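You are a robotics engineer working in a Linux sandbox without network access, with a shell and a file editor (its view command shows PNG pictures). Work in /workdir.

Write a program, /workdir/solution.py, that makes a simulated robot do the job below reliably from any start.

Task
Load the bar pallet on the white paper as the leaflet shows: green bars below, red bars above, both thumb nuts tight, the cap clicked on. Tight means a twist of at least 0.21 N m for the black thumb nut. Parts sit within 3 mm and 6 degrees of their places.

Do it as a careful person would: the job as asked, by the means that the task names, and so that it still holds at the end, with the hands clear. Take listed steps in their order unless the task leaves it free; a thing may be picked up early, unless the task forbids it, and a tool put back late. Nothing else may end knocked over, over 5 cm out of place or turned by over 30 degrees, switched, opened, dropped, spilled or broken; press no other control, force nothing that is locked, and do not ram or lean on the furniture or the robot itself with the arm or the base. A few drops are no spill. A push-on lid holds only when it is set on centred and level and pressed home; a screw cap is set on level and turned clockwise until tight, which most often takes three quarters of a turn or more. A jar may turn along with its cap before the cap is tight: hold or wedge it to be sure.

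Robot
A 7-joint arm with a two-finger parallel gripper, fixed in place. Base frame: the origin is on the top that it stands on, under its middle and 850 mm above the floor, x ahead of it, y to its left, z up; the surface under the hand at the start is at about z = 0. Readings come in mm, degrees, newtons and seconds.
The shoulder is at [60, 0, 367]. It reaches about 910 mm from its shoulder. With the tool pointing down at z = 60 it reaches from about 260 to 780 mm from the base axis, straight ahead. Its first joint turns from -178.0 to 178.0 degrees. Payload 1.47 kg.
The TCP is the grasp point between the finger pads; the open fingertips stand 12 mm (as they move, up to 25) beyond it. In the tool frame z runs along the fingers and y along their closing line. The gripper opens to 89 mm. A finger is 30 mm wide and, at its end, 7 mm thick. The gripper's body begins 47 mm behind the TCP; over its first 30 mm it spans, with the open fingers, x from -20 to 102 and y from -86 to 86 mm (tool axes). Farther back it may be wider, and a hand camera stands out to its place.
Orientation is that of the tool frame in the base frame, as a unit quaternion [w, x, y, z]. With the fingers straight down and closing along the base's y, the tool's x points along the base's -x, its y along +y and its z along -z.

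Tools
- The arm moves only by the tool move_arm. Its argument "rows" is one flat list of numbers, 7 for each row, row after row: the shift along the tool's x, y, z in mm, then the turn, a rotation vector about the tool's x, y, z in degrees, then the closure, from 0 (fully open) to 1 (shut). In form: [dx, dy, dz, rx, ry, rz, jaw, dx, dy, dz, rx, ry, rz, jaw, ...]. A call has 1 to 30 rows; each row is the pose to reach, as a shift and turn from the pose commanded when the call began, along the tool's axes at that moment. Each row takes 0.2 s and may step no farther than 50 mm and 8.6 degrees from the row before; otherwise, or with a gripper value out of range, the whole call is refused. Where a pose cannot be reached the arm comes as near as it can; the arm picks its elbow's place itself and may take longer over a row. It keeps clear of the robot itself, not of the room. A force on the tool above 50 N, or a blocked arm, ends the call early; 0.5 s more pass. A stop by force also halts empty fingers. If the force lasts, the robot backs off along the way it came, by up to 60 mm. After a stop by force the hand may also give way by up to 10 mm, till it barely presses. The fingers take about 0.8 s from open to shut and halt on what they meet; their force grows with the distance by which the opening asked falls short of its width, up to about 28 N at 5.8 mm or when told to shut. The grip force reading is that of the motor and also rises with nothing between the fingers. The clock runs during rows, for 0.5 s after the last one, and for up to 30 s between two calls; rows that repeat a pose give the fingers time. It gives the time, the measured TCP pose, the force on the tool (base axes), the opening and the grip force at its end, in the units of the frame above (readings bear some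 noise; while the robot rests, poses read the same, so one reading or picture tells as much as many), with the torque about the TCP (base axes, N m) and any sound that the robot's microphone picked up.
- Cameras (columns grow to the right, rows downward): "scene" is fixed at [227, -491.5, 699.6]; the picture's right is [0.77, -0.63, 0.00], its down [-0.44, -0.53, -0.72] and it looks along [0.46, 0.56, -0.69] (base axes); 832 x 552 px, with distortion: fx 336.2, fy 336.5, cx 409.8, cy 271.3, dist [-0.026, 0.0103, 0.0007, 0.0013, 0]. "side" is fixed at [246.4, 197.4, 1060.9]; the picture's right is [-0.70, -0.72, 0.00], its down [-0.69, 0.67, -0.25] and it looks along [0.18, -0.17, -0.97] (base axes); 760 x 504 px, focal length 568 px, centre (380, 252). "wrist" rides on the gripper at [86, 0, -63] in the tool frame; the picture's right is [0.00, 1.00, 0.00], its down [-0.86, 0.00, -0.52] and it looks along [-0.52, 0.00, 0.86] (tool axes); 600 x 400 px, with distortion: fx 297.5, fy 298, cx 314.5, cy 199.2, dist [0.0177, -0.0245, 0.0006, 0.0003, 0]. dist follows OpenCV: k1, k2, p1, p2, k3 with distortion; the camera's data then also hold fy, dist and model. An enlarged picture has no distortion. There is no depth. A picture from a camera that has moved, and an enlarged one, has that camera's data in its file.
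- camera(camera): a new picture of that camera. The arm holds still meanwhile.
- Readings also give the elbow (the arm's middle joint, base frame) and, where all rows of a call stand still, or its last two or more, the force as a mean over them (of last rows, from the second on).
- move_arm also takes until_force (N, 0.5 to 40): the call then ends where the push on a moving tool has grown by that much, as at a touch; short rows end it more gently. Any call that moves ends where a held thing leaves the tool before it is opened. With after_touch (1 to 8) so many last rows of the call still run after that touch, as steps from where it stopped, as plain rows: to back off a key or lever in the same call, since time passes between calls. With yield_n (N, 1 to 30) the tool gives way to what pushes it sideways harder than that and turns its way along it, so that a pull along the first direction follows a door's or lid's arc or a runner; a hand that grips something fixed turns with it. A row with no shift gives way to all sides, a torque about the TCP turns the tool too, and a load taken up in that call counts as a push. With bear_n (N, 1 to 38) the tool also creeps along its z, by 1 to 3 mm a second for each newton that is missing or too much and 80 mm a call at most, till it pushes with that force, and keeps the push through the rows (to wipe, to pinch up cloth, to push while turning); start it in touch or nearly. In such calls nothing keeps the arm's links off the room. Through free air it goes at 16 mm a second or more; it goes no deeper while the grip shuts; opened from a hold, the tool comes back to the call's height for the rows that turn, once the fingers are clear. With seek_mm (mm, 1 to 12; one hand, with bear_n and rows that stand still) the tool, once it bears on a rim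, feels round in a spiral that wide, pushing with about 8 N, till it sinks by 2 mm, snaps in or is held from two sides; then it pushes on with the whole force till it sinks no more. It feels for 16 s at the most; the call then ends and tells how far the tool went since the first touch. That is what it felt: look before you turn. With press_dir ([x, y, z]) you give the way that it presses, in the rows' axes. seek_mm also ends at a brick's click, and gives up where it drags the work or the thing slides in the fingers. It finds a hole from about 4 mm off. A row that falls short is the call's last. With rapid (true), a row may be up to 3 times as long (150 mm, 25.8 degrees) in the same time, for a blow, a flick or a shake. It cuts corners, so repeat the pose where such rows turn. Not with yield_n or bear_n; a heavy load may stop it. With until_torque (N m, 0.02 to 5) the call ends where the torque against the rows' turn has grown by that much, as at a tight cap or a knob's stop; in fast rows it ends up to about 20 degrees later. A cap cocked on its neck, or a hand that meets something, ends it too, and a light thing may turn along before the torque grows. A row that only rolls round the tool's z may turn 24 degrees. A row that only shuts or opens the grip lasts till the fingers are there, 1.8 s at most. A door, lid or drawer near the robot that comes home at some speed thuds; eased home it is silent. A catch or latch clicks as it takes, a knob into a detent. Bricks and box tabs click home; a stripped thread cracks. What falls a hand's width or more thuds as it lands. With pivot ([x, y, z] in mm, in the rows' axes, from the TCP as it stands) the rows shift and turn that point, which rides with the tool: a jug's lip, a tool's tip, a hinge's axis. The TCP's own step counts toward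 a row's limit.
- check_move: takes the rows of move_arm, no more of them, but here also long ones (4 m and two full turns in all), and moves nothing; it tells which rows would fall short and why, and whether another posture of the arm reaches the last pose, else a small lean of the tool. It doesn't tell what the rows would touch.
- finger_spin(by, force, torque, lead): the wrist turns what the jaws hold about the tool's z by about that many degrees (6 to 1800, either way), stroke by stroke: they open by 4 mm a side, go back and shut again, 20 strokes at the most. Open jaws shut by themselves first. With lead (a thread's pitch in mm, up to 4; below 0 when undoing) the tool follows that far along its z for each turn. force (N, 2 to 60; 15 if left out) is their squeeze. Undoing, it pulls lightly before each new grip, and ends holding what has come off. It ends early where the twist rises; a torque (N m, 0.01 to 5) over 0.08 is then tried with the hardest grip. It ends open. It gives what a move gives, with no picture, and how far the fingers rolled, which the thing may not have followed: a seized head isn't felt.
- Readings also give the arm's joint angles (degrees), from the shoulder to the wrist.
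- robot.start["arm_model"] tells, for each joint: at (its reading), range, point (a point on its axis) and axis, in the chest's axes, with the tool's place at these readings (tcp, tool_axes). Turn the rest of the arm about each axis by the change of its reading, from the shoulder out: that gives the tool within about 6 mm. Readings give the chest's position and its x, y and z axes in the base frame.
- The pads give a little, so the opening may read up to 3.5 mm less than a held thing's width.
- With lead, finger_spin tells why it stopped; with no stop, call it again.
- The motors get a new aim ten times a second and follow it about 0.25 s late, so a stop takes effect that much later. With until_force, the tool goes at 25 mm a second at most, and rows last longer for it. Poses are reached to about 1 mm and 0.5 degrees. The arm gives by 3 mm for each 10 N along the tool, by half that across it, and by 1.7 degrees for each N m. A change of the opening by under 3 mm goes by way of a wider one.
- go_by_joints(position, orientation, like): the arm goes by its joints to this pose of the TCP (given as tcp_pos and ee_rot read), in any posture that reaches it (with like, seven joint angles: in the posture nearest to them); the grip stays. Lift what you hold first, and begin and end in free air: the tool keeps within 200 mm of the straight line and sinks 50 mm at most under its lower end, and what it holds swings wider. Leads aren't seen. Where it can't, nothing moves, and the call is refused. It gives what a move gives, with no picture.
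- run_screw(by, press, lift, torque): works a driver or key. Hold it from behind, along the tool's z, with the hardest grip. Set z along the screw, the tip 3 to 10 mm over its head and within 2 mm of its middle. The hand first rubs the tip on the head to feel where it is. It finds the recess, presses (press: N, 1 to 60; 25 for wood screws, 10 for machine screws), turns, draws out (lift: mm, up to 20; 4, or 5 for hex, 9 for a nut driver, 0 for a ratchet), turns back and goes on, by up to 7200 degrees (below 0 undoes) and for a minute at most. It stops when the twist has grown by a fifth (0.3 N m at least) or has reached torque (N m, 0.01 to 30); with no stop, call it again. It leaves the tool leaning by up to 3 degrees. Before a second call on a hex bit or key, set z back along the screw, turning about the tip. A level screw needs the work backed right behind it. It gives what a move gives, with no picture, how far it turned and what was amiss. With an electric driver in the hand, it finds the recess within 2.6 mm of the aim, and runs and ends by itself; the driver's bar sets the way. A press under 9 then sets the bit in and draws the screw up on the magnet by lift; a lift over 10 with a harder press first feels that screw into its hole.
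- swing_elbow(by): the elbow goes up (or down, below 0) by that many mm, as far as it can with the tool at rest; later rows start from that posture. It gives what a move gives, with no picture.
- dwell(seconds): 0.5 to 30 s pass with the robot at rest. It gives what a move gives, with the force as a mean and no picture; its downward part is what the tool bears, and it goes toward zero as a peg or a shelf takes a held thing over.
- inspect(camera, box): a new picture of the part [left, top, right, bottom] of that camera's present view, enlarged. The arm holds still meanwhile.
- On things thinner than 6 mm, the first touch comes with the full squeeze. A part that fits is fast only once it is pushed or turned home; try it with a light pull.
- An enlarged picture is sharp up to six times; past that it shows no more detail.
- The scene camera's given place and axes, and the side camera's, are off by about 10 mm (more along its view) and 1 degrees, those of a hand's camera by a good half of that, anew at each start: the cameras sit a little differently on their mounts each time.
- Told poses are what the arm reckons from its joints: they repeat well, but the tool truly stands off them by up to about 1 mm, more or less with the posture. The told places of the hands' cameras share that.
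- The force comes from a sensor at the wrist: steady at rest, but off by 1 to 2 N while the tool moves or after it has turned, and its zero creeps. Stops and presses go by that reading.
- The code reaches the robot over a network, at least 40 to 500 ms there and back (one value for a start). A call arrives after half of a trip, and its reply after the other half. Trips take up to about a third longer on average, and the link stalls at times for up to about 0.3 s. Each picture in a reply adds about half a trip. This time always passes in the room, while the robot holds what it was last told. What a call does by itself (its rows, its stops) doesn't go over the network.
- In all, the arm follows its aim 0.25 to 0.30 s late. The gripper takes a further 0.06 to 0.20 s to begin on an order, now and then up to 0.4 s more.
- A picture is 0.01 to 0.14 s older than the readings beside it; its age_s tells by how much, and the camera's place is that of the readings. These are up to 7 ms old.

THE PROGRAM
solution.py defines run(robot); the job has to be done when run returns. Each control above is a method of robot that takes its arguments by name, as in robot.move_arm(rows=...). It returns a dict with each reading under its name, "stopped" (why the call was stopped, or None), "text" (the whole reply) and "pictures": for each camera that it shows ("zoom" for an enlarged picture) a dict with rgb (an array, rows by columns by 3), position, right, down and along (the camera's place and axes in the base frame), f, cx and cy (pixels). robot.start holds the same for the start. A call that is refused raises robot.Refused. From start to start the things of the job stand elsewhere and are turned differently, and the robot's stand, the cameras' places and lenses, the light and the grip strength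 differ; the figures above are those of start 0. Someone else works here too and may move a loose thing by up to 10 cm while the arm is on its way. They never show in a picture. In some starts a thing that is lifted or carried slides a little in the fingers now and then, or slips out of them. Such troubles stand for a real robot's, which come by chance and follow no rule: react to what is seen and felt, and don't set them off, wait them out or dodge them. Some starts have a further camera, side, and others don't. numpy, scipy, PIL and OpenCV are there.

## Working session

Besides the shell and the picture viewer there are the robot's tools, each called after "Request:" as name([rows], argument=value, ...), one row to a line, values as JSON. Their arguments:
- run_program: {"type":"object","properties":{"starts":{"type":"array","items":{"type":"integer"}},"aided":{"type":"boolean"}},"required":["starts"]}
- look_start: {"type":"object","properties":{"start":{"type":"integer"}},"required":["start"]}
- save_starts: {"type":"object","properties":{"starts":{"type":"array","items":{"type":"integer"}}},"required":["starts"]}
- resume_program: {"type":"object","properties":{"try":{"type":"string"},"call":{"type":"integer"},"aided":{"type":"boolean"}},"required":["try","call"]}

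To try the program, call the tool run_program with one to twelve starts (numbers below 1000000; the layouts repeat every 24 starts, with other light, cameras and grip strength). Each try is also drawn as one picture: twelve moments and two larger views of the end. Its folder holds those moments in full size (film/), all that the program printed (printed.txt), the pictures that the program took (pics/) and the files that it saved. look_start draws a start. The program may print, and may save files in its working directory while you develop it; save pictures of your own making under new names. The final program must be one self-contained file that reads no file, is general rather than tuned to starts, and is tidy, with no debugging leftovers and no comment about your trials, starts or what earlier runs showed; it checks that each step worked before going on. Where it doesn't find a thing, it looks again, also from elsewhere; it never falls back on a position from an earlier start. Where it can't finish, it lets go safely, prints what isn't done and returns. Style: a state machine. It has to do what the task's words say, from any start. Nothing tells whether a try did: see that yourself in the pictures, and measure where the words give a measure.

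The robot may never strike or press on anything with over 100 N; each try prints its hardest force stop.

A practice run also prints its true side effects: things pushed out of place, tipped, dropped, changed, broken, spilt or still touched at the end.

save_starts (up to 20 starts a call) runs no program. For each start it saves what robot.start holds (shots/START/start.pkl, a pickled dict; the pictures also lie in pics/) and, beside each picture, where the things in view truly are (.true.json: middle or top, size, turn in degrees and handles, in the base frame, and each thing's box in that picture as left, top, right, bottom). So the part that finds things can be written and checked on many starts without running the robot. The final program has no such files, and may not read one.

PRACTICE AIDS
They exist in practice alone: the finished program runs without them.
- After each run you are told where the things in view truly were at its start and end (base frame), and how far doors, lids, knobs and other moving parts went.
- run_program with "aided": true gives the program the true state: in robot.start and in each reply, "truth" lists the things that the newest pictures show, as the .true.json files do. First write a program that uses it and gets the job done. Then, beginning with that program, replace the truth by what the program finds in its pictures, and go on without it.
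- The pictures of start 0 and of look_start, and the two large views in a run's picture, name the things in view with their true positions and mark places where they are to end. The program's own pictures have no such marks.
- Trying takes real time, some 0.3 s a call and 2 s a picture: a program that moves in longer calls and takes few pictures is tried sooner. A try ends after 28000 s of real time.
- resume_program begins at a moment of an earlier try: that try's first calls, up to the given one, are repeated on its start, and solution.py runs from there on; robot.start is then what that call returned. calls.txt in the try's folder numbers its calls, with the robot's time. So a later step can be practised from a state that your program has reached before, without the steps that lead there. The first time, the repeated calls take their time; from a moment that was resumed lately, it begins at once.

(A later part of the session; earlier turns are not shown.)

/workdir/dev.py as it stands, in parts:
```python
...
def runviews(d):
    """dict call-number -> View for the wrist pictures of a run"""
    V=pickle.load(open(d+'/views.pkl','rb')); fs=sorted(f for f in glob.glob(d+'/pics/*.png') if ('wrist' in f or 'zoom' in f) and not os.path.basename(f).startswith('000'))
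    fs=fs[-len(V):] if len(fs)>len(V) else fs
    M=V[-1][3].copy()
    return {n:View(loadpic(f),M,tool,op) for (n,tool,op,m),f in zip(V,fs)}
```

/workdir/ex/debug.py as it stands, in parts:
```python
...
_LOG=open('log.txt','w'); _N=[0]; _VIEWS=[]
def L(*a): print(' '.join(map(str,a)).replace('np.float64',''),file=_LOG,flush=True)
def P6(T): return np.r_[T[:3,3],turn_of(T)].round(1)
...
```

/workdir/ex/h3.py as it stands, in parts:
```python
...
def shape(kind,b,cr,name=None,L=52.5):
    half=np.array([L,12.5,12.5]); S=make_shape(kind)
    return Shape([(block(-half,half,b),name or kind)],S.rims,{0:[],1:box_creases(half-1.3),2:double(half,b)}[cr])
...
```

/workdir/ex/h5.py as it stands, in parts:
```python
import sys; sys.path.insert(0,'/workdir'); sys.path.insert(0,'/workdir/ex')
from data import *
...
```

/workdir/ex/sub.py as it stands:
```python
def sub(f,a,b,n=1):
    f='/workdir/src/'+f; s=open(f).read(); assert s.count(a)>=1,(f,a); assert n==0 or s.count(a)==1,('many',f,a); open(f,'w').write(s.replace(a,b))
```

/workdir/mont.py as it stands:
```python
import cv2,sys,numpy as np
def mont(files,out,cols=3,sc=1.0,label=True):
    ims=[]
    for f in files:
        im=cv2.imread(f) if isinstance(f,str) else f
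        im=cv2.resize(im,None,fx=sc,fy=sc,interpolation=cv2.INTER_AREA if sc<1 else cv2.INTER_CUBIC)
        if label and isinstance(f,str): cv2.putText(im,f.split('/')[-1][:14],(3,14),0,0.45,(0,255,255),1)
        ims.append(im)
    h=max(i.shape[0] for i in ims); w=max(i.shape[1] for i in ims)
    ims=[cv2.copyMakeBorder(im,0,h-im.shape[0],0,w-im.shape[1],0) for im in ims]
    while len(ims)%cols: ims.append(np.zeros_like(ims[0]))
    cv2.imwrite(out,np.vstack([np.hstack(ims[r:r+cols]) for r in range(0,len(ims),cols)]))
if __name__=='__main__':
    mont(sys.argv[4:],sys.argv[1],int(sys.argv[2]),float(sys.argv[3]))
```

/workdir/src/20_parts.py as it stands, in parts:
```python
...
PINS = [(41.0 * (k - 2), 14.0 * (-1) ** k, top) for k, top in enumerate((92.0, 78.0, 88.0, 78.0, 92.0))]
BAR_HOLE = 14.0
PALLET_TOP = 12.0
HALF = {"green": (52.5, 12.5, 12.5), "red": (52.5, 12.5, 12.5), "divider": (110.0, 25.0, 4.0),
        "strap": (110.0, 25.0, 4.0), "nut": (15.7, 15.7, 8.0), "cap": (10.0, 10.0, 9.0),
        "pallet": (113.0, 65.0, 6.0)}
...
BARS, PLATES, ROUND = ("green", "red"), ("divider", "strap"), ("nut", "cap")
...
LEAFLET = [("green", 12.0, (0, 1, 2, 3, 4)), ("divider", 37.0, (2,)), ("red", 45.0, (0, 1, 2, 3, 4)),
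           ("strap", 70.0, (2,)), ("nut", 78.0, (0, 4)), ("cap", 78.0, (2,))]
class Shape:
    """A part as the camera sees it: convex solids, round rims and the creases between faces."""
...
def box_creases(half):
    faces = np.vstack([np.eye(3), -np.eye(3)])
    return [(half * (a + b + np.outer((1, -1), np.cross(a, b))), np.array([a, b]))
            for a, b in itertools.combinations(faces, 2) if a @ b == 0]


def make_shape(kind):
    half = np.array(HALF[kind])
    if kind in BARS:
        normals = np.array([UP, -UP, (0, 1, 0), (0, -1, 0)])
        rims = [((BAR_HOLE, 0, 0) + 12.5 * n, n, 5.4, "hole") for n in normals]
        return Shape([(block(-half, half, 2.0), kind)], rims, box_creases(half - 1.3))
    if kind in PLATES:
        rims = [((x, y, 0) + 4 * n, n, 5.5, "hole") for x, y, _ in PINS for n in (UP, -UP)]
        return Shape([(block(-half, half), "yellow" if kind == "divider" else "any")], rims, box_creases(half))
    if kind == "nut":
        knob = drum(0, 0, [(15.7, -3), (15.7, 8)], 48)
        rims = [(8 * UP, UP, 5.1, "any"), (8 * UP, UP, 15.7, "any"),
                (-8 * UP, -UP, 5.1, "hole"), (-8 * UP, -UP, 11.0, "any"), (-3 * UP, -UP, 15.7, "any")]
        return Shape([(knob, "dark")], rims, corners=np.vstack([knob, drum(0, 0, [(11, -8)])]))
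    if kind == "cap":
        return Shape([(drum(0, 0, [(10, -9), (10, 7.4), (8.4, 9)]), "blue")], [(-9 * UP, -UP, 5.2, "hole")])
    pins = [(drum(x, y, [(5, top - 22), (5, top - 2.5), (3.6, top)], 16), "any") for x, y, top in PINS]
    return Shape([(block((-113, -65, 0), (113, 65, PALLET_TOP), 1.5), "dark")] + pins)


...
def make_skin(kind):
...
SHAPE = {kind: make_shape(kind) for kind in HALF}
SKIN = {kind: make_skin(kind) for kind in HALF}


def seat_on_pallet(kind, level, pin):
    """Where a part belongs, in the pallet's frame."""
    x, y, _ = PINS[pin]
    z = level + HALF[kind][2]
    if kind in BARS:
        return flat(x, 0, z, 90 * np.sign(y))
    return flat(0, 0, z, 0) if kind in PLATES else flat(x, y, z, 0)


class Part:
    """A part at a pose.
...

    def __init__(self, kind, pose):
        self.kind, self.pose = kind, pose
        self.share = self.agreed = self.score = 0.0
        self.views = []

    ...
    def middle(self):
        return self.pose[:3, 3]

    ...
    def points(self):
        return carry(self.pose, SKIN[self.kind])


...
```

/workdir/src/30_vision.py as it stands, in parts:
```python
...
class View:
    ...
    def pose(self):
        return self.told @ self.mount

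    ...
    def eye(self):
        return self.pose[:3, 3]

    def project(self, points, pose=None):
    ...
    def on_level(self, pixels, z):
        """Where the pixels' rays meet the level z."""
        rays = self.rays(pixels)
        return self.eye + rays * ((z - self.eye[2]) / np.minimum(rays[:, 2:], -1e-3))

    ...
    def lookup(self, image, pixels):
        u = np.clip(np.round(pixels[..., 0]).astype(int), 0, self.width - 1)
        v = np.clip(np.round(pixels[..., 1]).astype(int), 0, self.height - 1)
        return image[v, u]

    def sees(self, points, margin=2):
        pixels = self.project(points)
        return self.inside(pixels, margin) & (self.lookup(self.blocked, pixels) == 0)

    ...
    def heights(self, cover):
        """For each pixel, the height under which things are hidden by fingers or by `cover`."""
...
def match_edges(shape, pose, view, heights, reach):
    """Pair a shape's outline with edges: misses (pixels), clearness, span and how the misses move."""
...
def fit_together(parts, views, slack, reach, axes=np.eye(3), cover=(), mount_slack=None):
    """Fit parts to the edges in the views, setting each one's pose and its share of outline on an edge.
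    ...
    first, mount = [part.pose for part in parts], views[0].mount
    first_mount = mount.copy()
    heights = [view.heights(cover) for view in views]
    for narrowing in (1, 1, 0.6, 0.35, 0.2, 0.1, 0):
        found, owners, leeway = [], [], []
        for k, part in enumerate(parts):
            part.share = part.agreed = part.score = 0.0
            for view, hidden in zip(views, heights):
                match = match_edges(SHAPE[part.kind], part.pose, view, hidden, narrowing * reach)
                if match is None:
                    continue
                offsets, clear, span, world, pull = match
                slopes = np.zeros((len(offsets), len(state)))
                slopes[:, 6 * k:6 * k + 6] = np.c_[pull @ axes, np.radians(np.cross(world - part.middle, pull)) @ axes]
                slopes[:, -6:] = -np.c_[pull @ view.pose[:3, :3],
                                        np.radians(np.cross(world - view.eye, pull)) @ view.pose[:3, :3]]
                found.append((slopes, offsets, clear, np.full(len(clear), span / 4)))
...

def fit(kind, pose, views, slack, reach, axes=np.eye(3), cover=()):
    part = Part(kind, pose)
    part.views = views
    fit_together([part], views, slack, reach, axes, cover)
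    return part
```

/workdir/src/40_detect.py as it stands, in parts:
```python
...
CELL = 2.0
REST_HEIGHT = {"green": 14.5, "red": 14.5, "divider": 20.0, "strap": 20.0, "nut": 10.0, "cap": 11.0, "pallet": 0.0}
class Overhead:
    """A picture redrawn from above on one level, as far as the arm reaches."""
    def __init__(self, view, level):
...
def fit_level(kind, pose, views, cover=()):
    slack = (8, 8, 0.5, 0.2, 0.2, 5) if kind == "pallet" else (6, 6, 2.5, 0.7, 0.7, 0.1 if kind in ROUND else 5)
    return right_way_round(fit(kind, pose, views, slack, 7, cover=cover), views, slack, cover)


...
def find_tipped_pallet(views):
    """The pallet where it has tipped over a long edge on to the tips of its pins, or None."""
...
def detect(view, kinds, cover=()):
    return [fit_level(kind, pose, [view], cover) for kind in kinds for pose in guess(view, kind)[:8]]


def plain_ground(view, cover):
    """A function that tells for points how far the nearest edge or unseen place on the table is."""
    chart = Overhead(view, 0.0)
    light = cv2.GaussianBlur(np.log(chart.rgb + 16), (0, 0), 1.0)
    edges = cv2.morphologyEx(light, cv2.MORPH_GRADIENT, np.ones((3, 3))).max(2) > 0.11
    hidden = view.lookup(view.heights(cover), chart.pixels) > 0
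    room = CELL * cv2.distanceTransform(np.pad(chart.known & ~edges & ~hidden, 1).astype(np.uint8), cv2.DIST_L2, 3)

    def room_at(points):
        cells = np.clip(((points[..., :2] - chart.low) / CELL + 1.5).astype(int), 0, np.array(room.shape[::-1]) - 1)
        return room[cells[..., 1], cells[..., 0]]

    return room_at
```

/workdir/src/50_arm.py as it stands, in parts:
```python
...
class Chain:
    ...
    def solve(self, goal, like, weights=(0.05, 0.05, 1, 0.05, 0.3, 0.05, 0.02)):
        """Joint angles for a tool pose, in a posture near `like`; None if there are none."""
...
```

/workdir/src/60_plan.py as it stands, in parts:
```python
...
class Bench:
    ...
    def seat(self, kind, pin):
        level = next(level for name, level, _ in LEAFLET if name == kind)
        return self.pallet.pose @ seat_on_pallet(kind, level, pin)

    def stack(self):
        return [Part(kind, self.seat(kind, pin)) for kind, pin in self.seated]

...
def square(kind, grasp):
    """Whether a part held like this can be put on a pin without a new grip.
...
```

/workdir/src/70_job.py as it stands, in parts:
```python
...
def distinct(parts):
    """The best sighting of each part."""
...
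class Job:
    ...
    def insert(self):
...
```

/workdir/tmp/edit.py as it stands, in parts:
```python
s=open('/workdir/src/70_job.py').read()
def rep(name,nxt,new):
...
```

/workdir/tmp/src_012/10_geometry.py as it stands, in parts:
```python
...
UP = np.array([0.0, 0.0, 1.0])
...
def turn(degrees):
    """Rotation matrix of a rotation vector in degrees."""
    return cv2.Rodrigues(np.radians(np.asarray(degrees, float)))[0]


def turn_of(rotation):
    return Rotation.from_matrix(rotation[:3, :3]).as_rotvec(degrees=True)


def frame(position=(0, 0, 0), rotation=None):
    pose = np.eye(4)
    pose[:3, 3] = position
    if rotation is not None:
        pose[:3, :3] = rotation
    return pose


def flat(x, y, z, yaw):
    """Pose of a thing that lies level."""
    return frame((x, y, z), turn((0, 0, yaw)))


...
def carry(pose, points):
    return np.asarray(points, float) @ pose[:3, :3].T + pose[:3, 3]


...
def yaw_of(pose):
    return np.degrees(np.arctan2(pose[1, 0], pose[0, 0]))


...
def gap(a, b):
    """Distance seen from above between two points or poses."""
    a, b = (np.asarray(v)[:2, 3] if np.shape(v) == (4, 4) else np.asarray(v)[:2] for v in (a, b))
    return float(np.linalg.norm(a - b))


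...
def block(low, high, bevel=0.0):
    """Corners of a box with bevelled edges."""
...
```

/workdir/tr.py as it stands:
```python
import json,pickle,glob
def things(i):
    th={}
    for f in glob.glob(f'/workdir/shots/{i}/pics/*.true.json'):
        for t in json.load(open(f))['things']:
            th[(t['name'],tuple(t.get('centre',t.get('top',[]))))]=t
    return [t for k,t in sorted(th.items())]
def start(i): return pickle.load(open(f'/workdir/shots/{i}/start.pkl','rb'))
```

View /workdir/tmp/a.png

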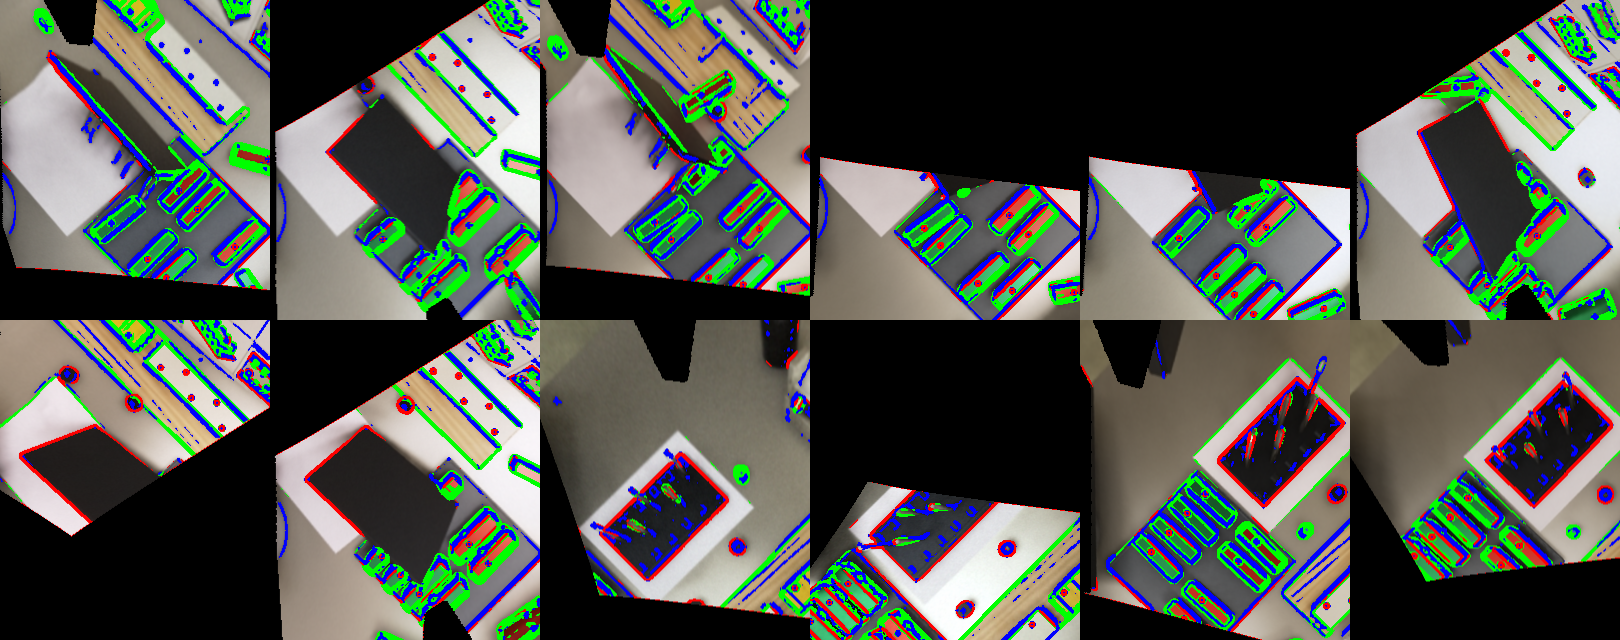

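```bash
cd /workdir && cp -r src src_v3 && cat > tmp/e1.py <<'E'
import sys; sys.path.insert(0,'/workdir/ex')
from sub import sub
P,V,D='src/20_parts.py','src/30_vision.py','src/40_detect.py'
sub(P,'''def make_shape(kind):
    half = np.array(HALF[kind])
    if kind in BARS:
        normals = np.array([UP, -UP, (0, 1, 0), (0, -1, 0)])
        rims = [((BAR_HOLE, 0, 0) + 12.5 * n, n, 5.4, "hole") for n in normals]
        return Shape([(block(-half, half, 2.0), kind)], rims, box_creases(half - 1.3))
''','''def make_shape(kind):
    half = np.array(HALF[kind])
    if kind in BARS:
        normals = np.array([UP, -UP, (0, 1, 0), (0, -1, 0)])
        rims = [((BAR_HOLE, 0, 0) + 12.5 * n, n, 5.4, "hole") for n in normals]
        return Shape([(block(-half, half, 1.6), kind)], rims, box_creases(half - 1.0))
''')
sub(P,'''SKIN = {kind: make_skin(kind) for kind in HALF}
''','''SKIN = {kind: make_skin(kind) for kind in HALF}
# From close by a bar's bevels show as double lines and its ends gleam, so only its outline counts.
HELD_SHAPE = {**SHAPE, **dict.fromkeys(BARS, Shape([(SHAPE["red"].corners, "any")], SHAPE["red"].rims))}
''')
sub(P,'''def seat_on_pallet(kind, level, pin):
    """Where a part belongs, in the pallet's frame."""
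    x, y, _ = PINS[pin]
    z = level + HALF[kind][2]
    if kind in BARS:
        return flat(x, 0, z, 90 * np.sign(y))
    return flat(0, 0, z, 0) if kind in PLATES else flat(x, y, z, 0)
''','''def seat_on_pallet(kind, pin):
    """Where a part belongs, in the pallet's frame."""
    x, y, _ = PINS[pin]
    z = next(level for name, level, _ in LEAFLET if name == kind) + HALF[kind][2]
    if kind in BARS:
        return flat(x, 0, z, 90 * np.sign(y))
    return flat(0, 0, z, 0) if kind in PLATES else flat(x, y, z, 0)


def loaded_shape(seated):
    """The pallet and the parts on it as one shape."""
    solids, creases = list(SHAPE["pallet"].solids), []
    for kind, pin in seated:
        seat = seat_on_pallet(kind, pin)
        solids += [(carry(seat, corners), name) for corners, name in SHAPE[kind].solids]
        creases += [(carry(seat, ends), normals @ seat[:3, :3].T) for ends, normals in SHAPE[kind].creases]
    return Shape(solids, creases=creases)
''')
sub(P,'''    def __init__(self, kind, pose):
        self.kind, self.pose = kind, pose
''','''    def __init__(self, kind, pose, shape=None):
        self.kind, self.pose, self.shape = kind, pose, shape or SHAPE[kind]
''')
sub(V,'match_edges(SHAPE[part.kind], part.pose','match_edges(part.shape, part.pose')
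sub(V,'''def fit(kind, pose, views, slack, reach, axes=np.eye(3), cover=()):
    part = Part(kind, pose)''','''def fit(kind, pose, views, slack, reach, axes=np.eye(3), cover=(), shape=None):
    part = Part(kind, pose, shape)''')
s=open(D).read(); i=s.index('def plain_ground')
s=s[:i]+'''def rough_mount(seen):
    """Correct the hand camera's mount till sightings of the same parts from different places coincide."""
    seen = [part for part in seen if part.views]
    if not seen:
        return
    mount, first = seen[0].views[0].mount, seen[0].views[0].mount.copy()
    pixels = [part.views[0].project(part.middle) for part in seen]
    slack = np.array([5, 5, 5, 0.6, 0.6, 0.6])

    def places(change):
        mount[:] = first @ frame(slack[:3] * change[:3], turn(slack[3:] * change[3:]))
        return np.array([part.views[0].on_level(spot, REST_HEIGHT[part.kind])[0] for part, spot in zip(seen, pixels)])

    told = places(np.zeros(6))
    moves = np.stack([places(step) - told for step in np.eye(6)], -1)[:, :2]
    pairs = [(i, j) for (i, a), (j, b) in itertools.combinations(enumerate(seen), 2)
             if a.kind == b.kind and min(a.share, b.share) > 0.7 and a.views[0] is not b.views[0]
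             and gap(told[i], told[j]) < 60 and (a.kind in ROUND or abs(a.pose[:3, 0] @ b.pose[:3, 0]) > 0.99)]
    misses = np.array([(told[i] - told[j])[:2] for i, j in pairs]).reshape(-1, 2)
    slopes = np.array([moves[i] - moves[j] for i, j in pairs]).reshape(-1, 2, 6)

    def solved(weights):
        return -np.linalg.solve(np.einsum("p,pki,pkj->ij", weights, slopes, slopes) + 4 * np.eye(6),
                                np.einsum("p,pki,pk->i", weights, slopes, misses))

    def agreement(change, width):
        return 1 / (1 + np.square((misses + slopes @ change) / width).sum(1)) ** 2

    change = max([np.zeros(6)] + [solved(one) for one in np.eye(len(pairs))],
                 key=lambda c: agreement(c, 6).sum() - c @ c / 20)
    for width in (10, 8, 6, 5, 4):
        change = solved(agreement(change, width))
    for part, place in zip(seen, places(change)):
        part.pose = frame(place, part.pose[:3, :3])


def free_ground(view, cover):
    """A function that tells for points how far the nearest thing or unseen place on the table is.

    A thing shows by its colour or by the dark line at its foot; a shadow or a sheet of paper doesn't.
    """
    chart, near = Overhead(view, 0.0), np.ones((3, 3))
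    light = cv2.GaussianBlur(np.log(chart.rgb + 16), (0, 0), 1.0)
    grey = light.mean(2)
    edges = ((cv2.morphologyEx(light - grey[..., None], cv2.MORPH_GRADIENT, near).max(2) > 0.1)
             | (cv2.morphologyEx(grey, cv2.MORPH_GRADIENT, near) > 0.6)
             | (cv2.morphologyEx(grey, cv2.MORPH_BLACKHAT, np.ones((5, 5))) > 0.05))
    hidden = view.lookup(view.heights(cover), chart.pixels) > 0
    room = CELL * cv2.distanceTransform(np.pad(chart.known & ~edges & ~hidden, 1).astype(np.uint8), cv2.DIST_L2, 3)

    def room_at(points):
        cells = np.clip(((points[..., :2] - chart.low) / CELL + 1.5).astype(int), 0, np.array(room.shape[::-1]) - 1)
        return room[cells[..., 1], cells[..., 0]]

    return room_at


def find_paper(views, near):
    """The middle of the sheet that is brighter than the table beside it, close to a point."""
    spots = []
    for view in views:
        chart = Overhead(view, 0.0)
        grey = cv2.GaussianBlur(np.log(chart.rgb + 16).min(2), (0, 0), 1.0)
        plain = (chart.known & (cv2.morphologyEx(grey, cv2.MORPH_GRADIENT, np.ones((3, 3))) < 0.08)).astype(np.uint8)
        plain = cv2.morphologyEx(plain, cv2.MORPH_OPEN, np.ones((5, 5)))
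        _, labels, stats, middles = cv2.connectedComponentsWithStats(plain, connectivity=4)
        for label in 1 + np.flatnonzero((stats[1:, 4] * CELL ** 2 > 2500) & (stats[1:, 2:4].max(1) * CELL < 380)):
            patch = (labels == label).astype(np.uint8)
            beside = (cv2.dilate(patch, np.ones((15, 15))) > patch) & chart.known & (plain > 0)
            if gap(chart.place(*middles[label]), near) < 220 and beside.any():
                if np.median(grey[patch > 0]) > np.percentile(grey[beside], 80) + 0.08:
                    spots += [chart.place(column, row) for row, column in np.argwhere(patch)[::20]]
    if len(spots) < 60:
        return near
    return np.array([*cv2.minAreaRect(np.float32(spots)[:, :2])[0], 0.0])
'''
open(D,'w').write(s)
sub('src/60_plan.py','''        level = next(level for name, level, _ in LEAFLET if name == kind)
        return self.pallet.pose @ seat_on_pallet(kind, level, pin)''','''        return self.pallet.pose @ seat_on_pallet(kind, pin)''')
s=open('src/70_job.py').read().replace('plain_ground','free_ground'); open('src/70_job.py','w').write(s)
E
python3 tmp/e1.py && cat > ex/c1.py <<'E'
import sys,glob; sys.path.insert(0,'/workdir')
from dev import *
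def survey_of(d):
    A=runviews(d); M=np.eye(4); ks=sorted(A); V=[]; 
    for k in ks:
        v=A[k]; v.mount=M
        if v.focal[0]<320: V.append(v)
        if len(V)==6: break
    return V,M,pickle.load(open(d+'/views.pkl','rb'))[-1][3]
if __name__=='__main__':
  for d in sys.argv[1:]:
    V,M,old=survey_of('runs/'+d); seen=[p for v in V for p in detect(v,[k for k in HALF if k not in ROUND]) if p.share>.3 and gap(p.middle,(60,0))<840]
    rough_mount(seen); r=np.r_[M[:3,3],turn_of(M)]
    parts=[Part(p.kind,p.pose) for p in distinct(seen) if p.share>.62]
    for reach in (5,3): fit_together(parts,V,(8,8,3,.7,.7,3),reach,mount_slack=(5,5,5,.7,.7,.7))
    P=[p for p in parts if p.kind=='pallet' and p.share>.65]; near=P[0].middle if P else None
    T=find_tipped_pallet(V) if not P else None
    if T: near=T.middle
    print(d,r.round(1),np.r_[M[:3,3],turn_of(M)].round(1),'old',np.r_[old[:3,3],turn_of(old)].round(1),'agreed %.2f'%np.median([p.agreed for p in parts]),'z %.1f'%np.median([p.middle[2] for p in parts if p.kind in BARS and p.middle[2]<14] or [0]),T and (round(T.share,2),round(T.agreed,2)),near is not None and (near[:2].round(),find_paper(V,near)[:2].round()),flush=True)
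E
(python3 ex/c1.py 016_start{11,10,19,4,14,0} & python3 ex/c1.py 014_start{6,8,12,16,21} 016_start23; wait) | sed 's/np.float64//g; s/array//g; s/  */ /g'
```

```text
Traceback (most recent call last):
  File "/workdir/tmp/e1.py", line 4, in <module>
    sub(P,'''def make_shape(kind):
    ~~~^^^^^^^^^^^^^^^^^^^^^^^^^^^
  File "/workdir/ex/sub.py", line 2, in sub
    f='/workdir/src/'+f; s=open(f).read(); assert s.count(a)>=1,(f,a); assert n==0 or s.count(a)==1,('many',f,a); open(f,'w').write(s.replace(a,b))
                           ~~~~^^^
FileNotFoundError: [Errno 2] No such file or directory: '/workdir/src/src/20_parts.py'
python3.13: can't open file '/workdir/ex/c1.py': [Errno 2] No such file or directory
python3.13: can't open file '/workdir/ex/c1.py': [Errno 2] No such file or directory
```

```bash
cd /workdir && cat > ex/sub.py <<'E'
def sub(f,a,b,n=1):
    f='/workdir/src/'+f.replace('src/',''); s=open(f).read(); assert s.count(a)>=1,(f,a); assert n==0 or s.count(a)==1,('many',f,a); open(f,'w').write(s.replace(a,b))
def between(f,a,b,new):
    """replace from the start of a up to the start of b"""
    f='/workdir/src/'+f.replace('src/',''); s=open(f).read(); i=s.index(a); j=s.index(b,i+1) if b else len(s); open(f,'w').write(s[:i]+new+s[j:])
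E
python3 tmp/e1.py && cat > ex/c1.py <<'E'
import sys,glob; sys.path.insert(0,'/workdir')
from dev import *
def survey_of(d):
    A=runviews(d); M=np.eye(4); ks=sorted(A); V=[]; 
    for k in ks:
        v=A[k]; v.mount=M
        if v.focal[0]<320: V.append(v)
        if len(V)==6: break
    return V,M,pickle.load(open(d+'/views.pkl','rb'))[-1][3]
if __name__=='__main__':
  for d in sys.argv[1:]:
    V,M,old=survey_of('runs/'+d); seen=[p for v in V for p in detect(v,[k for k in HALF if k not in ROUND]) if p.share>.3 and gap(p.middle,(60,0))<840]
    rough_mount(seen); r=np.r_[M[:3,3],turn_of(M)]
    parts=[Part(p.kind,p.pose) for p in distinct(seen) if p.share>.62]
    for reach in (5,3): fit_together(parts,V,(8,8,3,.7,.7,3),reach,mount_slack=(5,5,5,.7,.7,.7))
    P=[p for p in parts if p.kind=='pallet' and p.share>.65]; near=P[0].middle if P else None
    T=find_tipped_pallet(V) if not P else None
    if T: near=T.middle
    print(d,r.round(1),np.r_[M[:3,3],turn_of(M)].round(1),'old',np.r_[old[:3,3],turn_of(old)].round(1),'agreed %.2f'%np.median([p.agreed for p in parts]),'z %.1f'%np.median([p.middle[2] for p in parts if p.kind in BARS and p.middle[2]<14] or [0]),T and (round(T.share,2),round(T.agreed,2)),near is not None and (near[:2].round(),find_paper(V,near)[:2].round()),flush=True)
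E
(python3 ex/c1.py 016_start{11,10,19,4,14,0} & python3 ex/c1.py 014_start{6,8,12,16,21} 016_start23; wait) | sed 's/np.float64//g; s/array//g; s/  */ /g'
```

```text
016_start11 [ 5.4 -2.5 -12.1 0.2 -0.1 -0.2] [ 2.5 -5. -12.7 -0.2 0.2 -0. ] old [-7.6 -0.5 -6.8 -0.2 0.7 -0.8] agreed 0.73 z 11.4 None False
016_start10 [ 1.3 4.1 -6. 0.2 -0.3 0.3] [ 0.2 3. -6. -0. -0.1 0.3] old [ 0.2 1.9 -4.4 -0.1 -0.1 0.3] agreed 0.82 z 12.2 None FalseTraceback (most recent call last):
  File "/workdir/ex/c1.py", line 19, in <module>
    print(d,r.round(1),np.r_[M[:3,3],turn_of(M)].round(1),'old',np.r_[old[:3,3],turn_of(old)].round(1),'agreed %.2f'%np.median([p.agreed for p in parts]),'z %.1f'%np.median([p.middle[2] for p in parts if p.kind in BARS and p.middle[2]<14] or [0]),T and (round(T.share,2),round(T.agreed,2)),near is not None and (near[:2].round(),find_paper(V,near)[:2].round()),flush=True)
                                                                                                                                                                                                                                                                                                                                         ~~~~~~~~~~^^^^^^^^
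  File "/workdir/src/40_detect.py", line 283, in find_paper
    return np.array([*cv2.minAreaRect(np.float32(spots)[:, :2])[0], 0.0])
                      ~~~~~~~~~~~~~~~^^^^^^^^^^^^^^^^^^^^^^^^^^
cv2.error: OpenCV(4.12.0) /io/opencv/modules/imgproc/src/convhull.cpp:143: error: (-215:Assertion failed) total >= 0 && (depth == CV_32F || depth == CV_32S) in function 'convexHull'

Traceback (most recent call last):
  File "/workdir/ex/c1.py", line 19, in <module>
    print(d,r.round(1),np.r_[M[:3,3],turn_of(M)].round(1),'old',np.r_[old[:3,3],turn_of(old)].round(1),'agreed %.2f'%np.median([p.agreed for p in parts]),'z %.1f'%np.median([p.middle[2] for p in parts if p.kind in BARS and p.middle[2]<14] or [0]),T and (round(T.share,2),round(T.agreed,2)),near is not None and (near[:2].round(),find_paper(V,near)[:2].round()),flush=True)
                                                                                                                                                                                                                                                                                                                                         ~~~~~~~~~~^^^^^^^^
  File "/workdir/src/40_detect.py", line 283, in find_paper
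    return np.array([*cv2.minAreaRect(np.float32(spots)[:, :2])[0], 0.0])
                      ~~~~~~~~~~~~~~~^^^^^^^^^^^^^^^^^^^^^^^^^^
cv2.error: OpenCV(4.12.0) /io/opencv/modules/imgproc/src/convhull.cpp:143: error: (-215:Assertion failed) total >= 0 && (depth == CV_32F || depth == CV_32S) in function 'convexHull'
```

```bash
cd /workdir && python3 - <<'E'
import sys; sys.path.insert(0,'/workdir/ex')
from sub import sub
sub('40_detect.py','cv2.minAreaRect(np.float32(spots)[:, :2])','cv2.minAreaRect(np.array(spots)[:, :2].astype(np.float32))')
E
cat > ex/c2.py <<'E'
from c1 import *
for d in sys.argv[1:]:
    V,M,old=survey_of('runs/'+d); seen=[p for v in V for p in detect(v,[k for k in HALF if k not in ROUND]) if p.share>.3 and gap(p.middle,(60,0))<840]
    rough_mount(seen)
    for p in seen:
        if p.kind in('pallet','strap'): print(p.kind,V.index(p.views[0]),p.middle.round(1),round(yaw_of(p.pose),1),round(p.share,2),round(p.score))
    parts=[Part(p.kind,p.pose) for p in distinct(seen) if p.share>.62]
    for reach in (5,3,3,3):
        fit_together(parts,V,(8,8,3,.7,.7,3),reach,mount_slack=(5,5,5,.7,.7,.7)); print(np.r_[M[:3,3],turn_of(M)].round(2),[(p.kind[0],round(p.share,2),round(p.agreed,2),round(p.middle[2],1)) for p in parts if p.kind!='green'])
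E
python3 ex/c2.py 016_start11 | sed 's/np.float64//g; s/[()]//g'
```

```text
strap 1 [ 620.  -110.7   20. ] 44.4 0.78 119
pallet 1 [472.8 168.8   0. ] 44.8 0.51 21
pallet 2 [474.2 168.8   0. ] -135.2 0.52 29
pallet 2 [348.  -11.5   0. ] 135.7 0.6 49
pallet 3 [474.  170.5   0. ] 44.8 0.48 24
strap 4 [ 620.9 -110.2   20. ] 45.2 0.94 198
strap 5 [ 619.8 -110.2   20. ] 44.7 0.76 106
pallet 5 [276.1 -12.    0. ] -134.0 0.37 -11
[  2.53  -4.95 -12.69  -0.16   0.19  -0.03] ['s', 1.0, 0.87, 18.6, 'r', 1.0, 0.97, 11.4, 'd', 0.95, 0.84, 18.5, 'r', 0.97, 0.72, 15.6, 'r', 1.0, 0.72, 15.4, 'r', 0.78, 0.69, 14.8, 'r', 0.75, 0.7, 15.7]
[  2.5   -5.   -12.72  -0.17   0.19  -0.03] ['s', 1.0, 0.87, 18.6, 'r', 1.0, 0.97, 11.1, 'd', 0.95, 0.83, 18.5, 'r', 0.97, 0.72, 15.6, 'r', 1.0, 0.71, 15.4, 'r', 0.78, 0.7, 14.9, 'r', 0.73, 0.69, 15.8]
[  2.49  -5.   -12.73  -0.18   0.19  -0.03] ['s', 1.0, 0.87, 18.7, 'r', 1.0, 0.97, 11.1, 'd', 0.95, 0.83, 18.6, 'r', 0.97, 0.72, 15.7, 'r', 1.0, 0.71, 15.4, 'r', 0.79, 0.7, 15.0, 'r', 0.73, 0.69, 15.8]
[  2.5   -5.01 -12.73  -0.18   0.19  -0.03] ['s', 1.0, 0.87, 18.7, 'r', 1.0, 0.97, 11.1, 'd', 0.95, 0.83, 18.6, 'r', 0.97, 0.71, 15.7, 'r', 1.0, 0.71, 15.4, 'r', 0.78, 0.69, 15.1, 'r', 0.74, 0.7, 15.9]
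```

```bash
cd /workdir && python3 - <<'E'
import sys; sys.path.insert(0,'/workdir/ex')
from sub import sub
sub('40_detect.py','''    slack = (8, 8, 0.5, 0.2, 0.2, 5) if kind == "pallet" else (6, 6, 2.5, 0.7, 0.7, 0.1 if kind in ROUND else 5)
''','''    slack = (8, 8, 2.5, 0.2, 0.2, 5) if kind == "pallet" else (6, 6, 2.5, 0.7, 0.7, 0.1 if kind in ROUND else 5)
''')
E
(python3 ex/c1.py 016_start{11,10,19,4,14,0} & python3 ex/c1.py 014_start{6,8,12,16,21} 016_start23; wait) | sed 's/np.float64//g; s/array//g; s/  */ /g'
```

```text
014_start6 [ 1.4 -3.2 -3.2 -0.1 -0.5 0.4] [ 1.8 -3.4 -1.9 -0.1 -0.5 0.5] old [ 1.8 -3.8 -1. -0.1 -0.5 0.5] agreed 0.81 z 12.0 ((0.73), (0.61)) (([363., 129.]), ([297., 193.]))
016_start11 [ 5.1 -2.7 -12.3 0.1 -0.1 -0.2] [ 2.6 -5. -12.8 -0.2 0.2 -0. ] old [-7.6 -0.5 -6.8 -0.2 0.7 -0.8] agreed 0.73 z 11.4 None (([473., 167.]), ([521., 144.]))
016_start10 [ 1.3 4.2 -6.5 0.2 -0.3 0.3] [ 0.2 3.3 -6.2 -0. -0.1 0.3] old [ 0.2 1.9 -4.4 -0.1 -0.1 0.3] agreed 0.81 z 12.4 None (([ 453., -217.]), ([ 445., -267.]))
014_start8 [ 1.6 0.7 0.5 0.1 0. -0. ] [ 2.4 0.8 1.9 0.2 -0.1 0. ] old [ 2.5 0.6 2.7 0.2 -0.1 0.1] agreed 0.75 z 11.9 ((0.68), (0.58)) (([352., 142.]), ([285., 95.]))
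016_start19 [-2.2 3.1 6.4 0.5 -0.4 0. ] [-2.4 3.9 6.8 0.6 -0.4 0.1] old [-2.5 3.8 6.9 0.6 -0.4 0.1] agreed 0.82 z 11.8 None (([474., 166.]), ([397., 137.]))
014_start12 [ 2.5 -0.1 -13.9 -0. 0.3 -0.3] [ -0.3 2. -13.4 0.3 0.6 -0.3] old [ -0.2 1.2 -12. 0.3 0.6 -0.3] agreed 0.80 z 12.2 ((0.76), (0.66)) (([326., 128.]), ([311., 204.]))
016_start4 [-2.9 -4.3 -2.5 -0.4 0.2 -0.7] [-3.4 -2.2 -4. -0.2 0.2 -0.7] old [-3.5 -2.6 -3.2 -0.2 0.3 -0.7] agreed 0.87 z 12.0 None (([217., 453.]), ([244., 380.]))
014_start16 [ 1.1 0.4 -9.3 -0.3 0. -0.2] [ 0.4 -0.2 -7.5 -0.3 0.1 0. ] old [ 0.4 -1.1 -5.8 -0.3 0.1 0. ] agreed 0.78 z 12.1 ((0.73), (0.64)) (([362., 121.]), ([299., 193.]))
016_start14 [ 1.3 -3.6 -1.9 -0.4 0.3 0.1] [ 1.5 -2.2 -2.7 -0.2 0.3 0. ] old [ 1.5 -2.6 -1.9 -0.2 0.3 0. ] agreed 0.70 z 11.4 None (([331., 25.]), ([341., 9.]))
014_start21 [-0.1 1.4 0.9 -0.4 -0.3 0.6] [-0.4 1.8 1.2 -0.4 -0.3 0.6] old [-0.5 1.3 2.2 -0.4 -0.3 0.7] agreed 0.83 z 11.8 ((0.74), (0.63)) (([336., 122.]), ([250., 167.]))
016_start0 [ 0.2 0.8 -0.8 0.3 -0.5 -0.2] [-0.1 1.4 -1. 0.4 -0.5 -0.1] old [-0.1 1. -0.3 0.4 -0.5 -0.1] agreed 0.75 z 11.5 None (([474., 166.]), ([420., 148.]))
016_start23 [ 0.6 0. -5.3 0.2 -0.1 0.1] [ 0.2 0.6 -5.8 0.2 -0.1 0. ] old [ 0.2 -0. -4.7 0.2 -0.1 0. ] agreed 0.85 z 12.0 None (([218., 452.]), ([244., 414.]))
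```

```bash
cd /workdir && python3 - <<'E'
import sys; sys.path.insert(0,'/workdir/ex')
from sub import *
between('40_detect.py','def find_paper',None,'''def find_paper(views, near):
    """The middle of the sheet by a point: the rectangle of its size at whose edges the table turns brighter."""
    ticks = np.arange(-180, 181) * CELL
    grid = np.stack([*np.meshgrid(near[0] + ticks, near[1] + ticks), np.zeros((len(ticks),) * 2)], -1)
    rise = np.zeros((2, *grid.shape[:2]))
    for view in views:
        grey = cv2.GaussianBlur(np.log(view.lookup(view.rgb.min(2), view.project(grid)) + 16), (0, 0), 1.5)
        known = cv2.erode((view.sees(grid) & ((grid - view.eye) @ view.pose[:3, 2] > 30)).astype(np.uint8), np.ones((9, 9)))
        slope = np.array(np.gradient(grey))
        rise += known * slope / np.maximum(np.hypot(*slope), 0.02)
    inflow = -np.gradient(rise[0], axis=0) - np.gradient(rise[1], axis=1)
    found = []
    for yaw in range(0, 180, 2):
        turned = cv2.warpAffine(inflow, cv2.getRotationMatrix2D((180, 180), yaw, 1), inflow.shape)
        scores = cv2.boxFilter(turned, -1, [int(side / CELL) for side in PAPER], normalize=False)[80:-80, 80:-80]
        _, score, _, spot = cv2.minMaxLoc(scores)
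        found.append((score, carry(flat(near[0], near[1], 0, yaw), (*(np.array(spot) - 100) * CELL, 0))))
    return max(found, key=lambda match: match[0])[1]
''')
sub('20_parts.py','''BAR_HOLE = 14.0
''','''BAR_HOLE = 14.0
PAPER = (286.0, 190.0)
''')
E
cat > ex/c3.py <<'E'
import sys; sys.path.insert(0,'/workdir')
from dev import *
import dev
for d,near in (('016_start11',(473,167)),('016_start4',(217,453)),('016_start14',(331,25)),('016_start10',(453,-217)),('014_start6',(363,129)),('014_start8',(352,142)),('014_start12',(326,128)),('014_start16',(362,121)),('014_start21',(336,122))):
    V=[v for v in runviews('runs/'+d).values() if v.focal[0]<320][:6]; out=[]
    for dev.PAPER in ((286,190),(294,194),(280,180)):
        t=time.time(); out.append(find_paper(V,np.array([*near,0.]))[:2].round().tolist())
    print(d,near,out,'%.1fs'%(time.time()-t))
E
python3 ex/c3.py
```

```text
016_start11 (473, 167) [[590.0, 46.0], [591.0, 47.0], [572.0, 51.0]] 0.3s
016_start4 (217, 453) [[383.0, 445.0], [383.0, 445.0], [325.0, 449.0]] 0.3s
016_start14 (331, 25) [[442.0, -96.0], [441.0, -95.0], [438.0, -94.0]] 0.3s
016_start10 (453, -217) [[324.0, -364.0], [327.0, -379.0], [318.0, -370.0]] 0.2s
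014_start6 (363, 129) [[197.0, 121.0], [264.0, 119.0], [192.0, 117.0]] 0.2s
014_start8 (352, 142) [[190.0, 114.0], [263.0, 121.0], [187.0, 105.0]] 0.2s
014_start12 (326, 128) [[405.0, 219.0], [428.0, 196.0], [334.0, 262.0]] 0.3s
014_start16 (362, 121) [[509.0, 168.0], [505.0, 172.0], [481.0, 200.0]] 0.3s
014_start21 (336, 122) [[426.0, 221.0], [429.0, 218.0], [437.0, 216.0]] 0.3s
```

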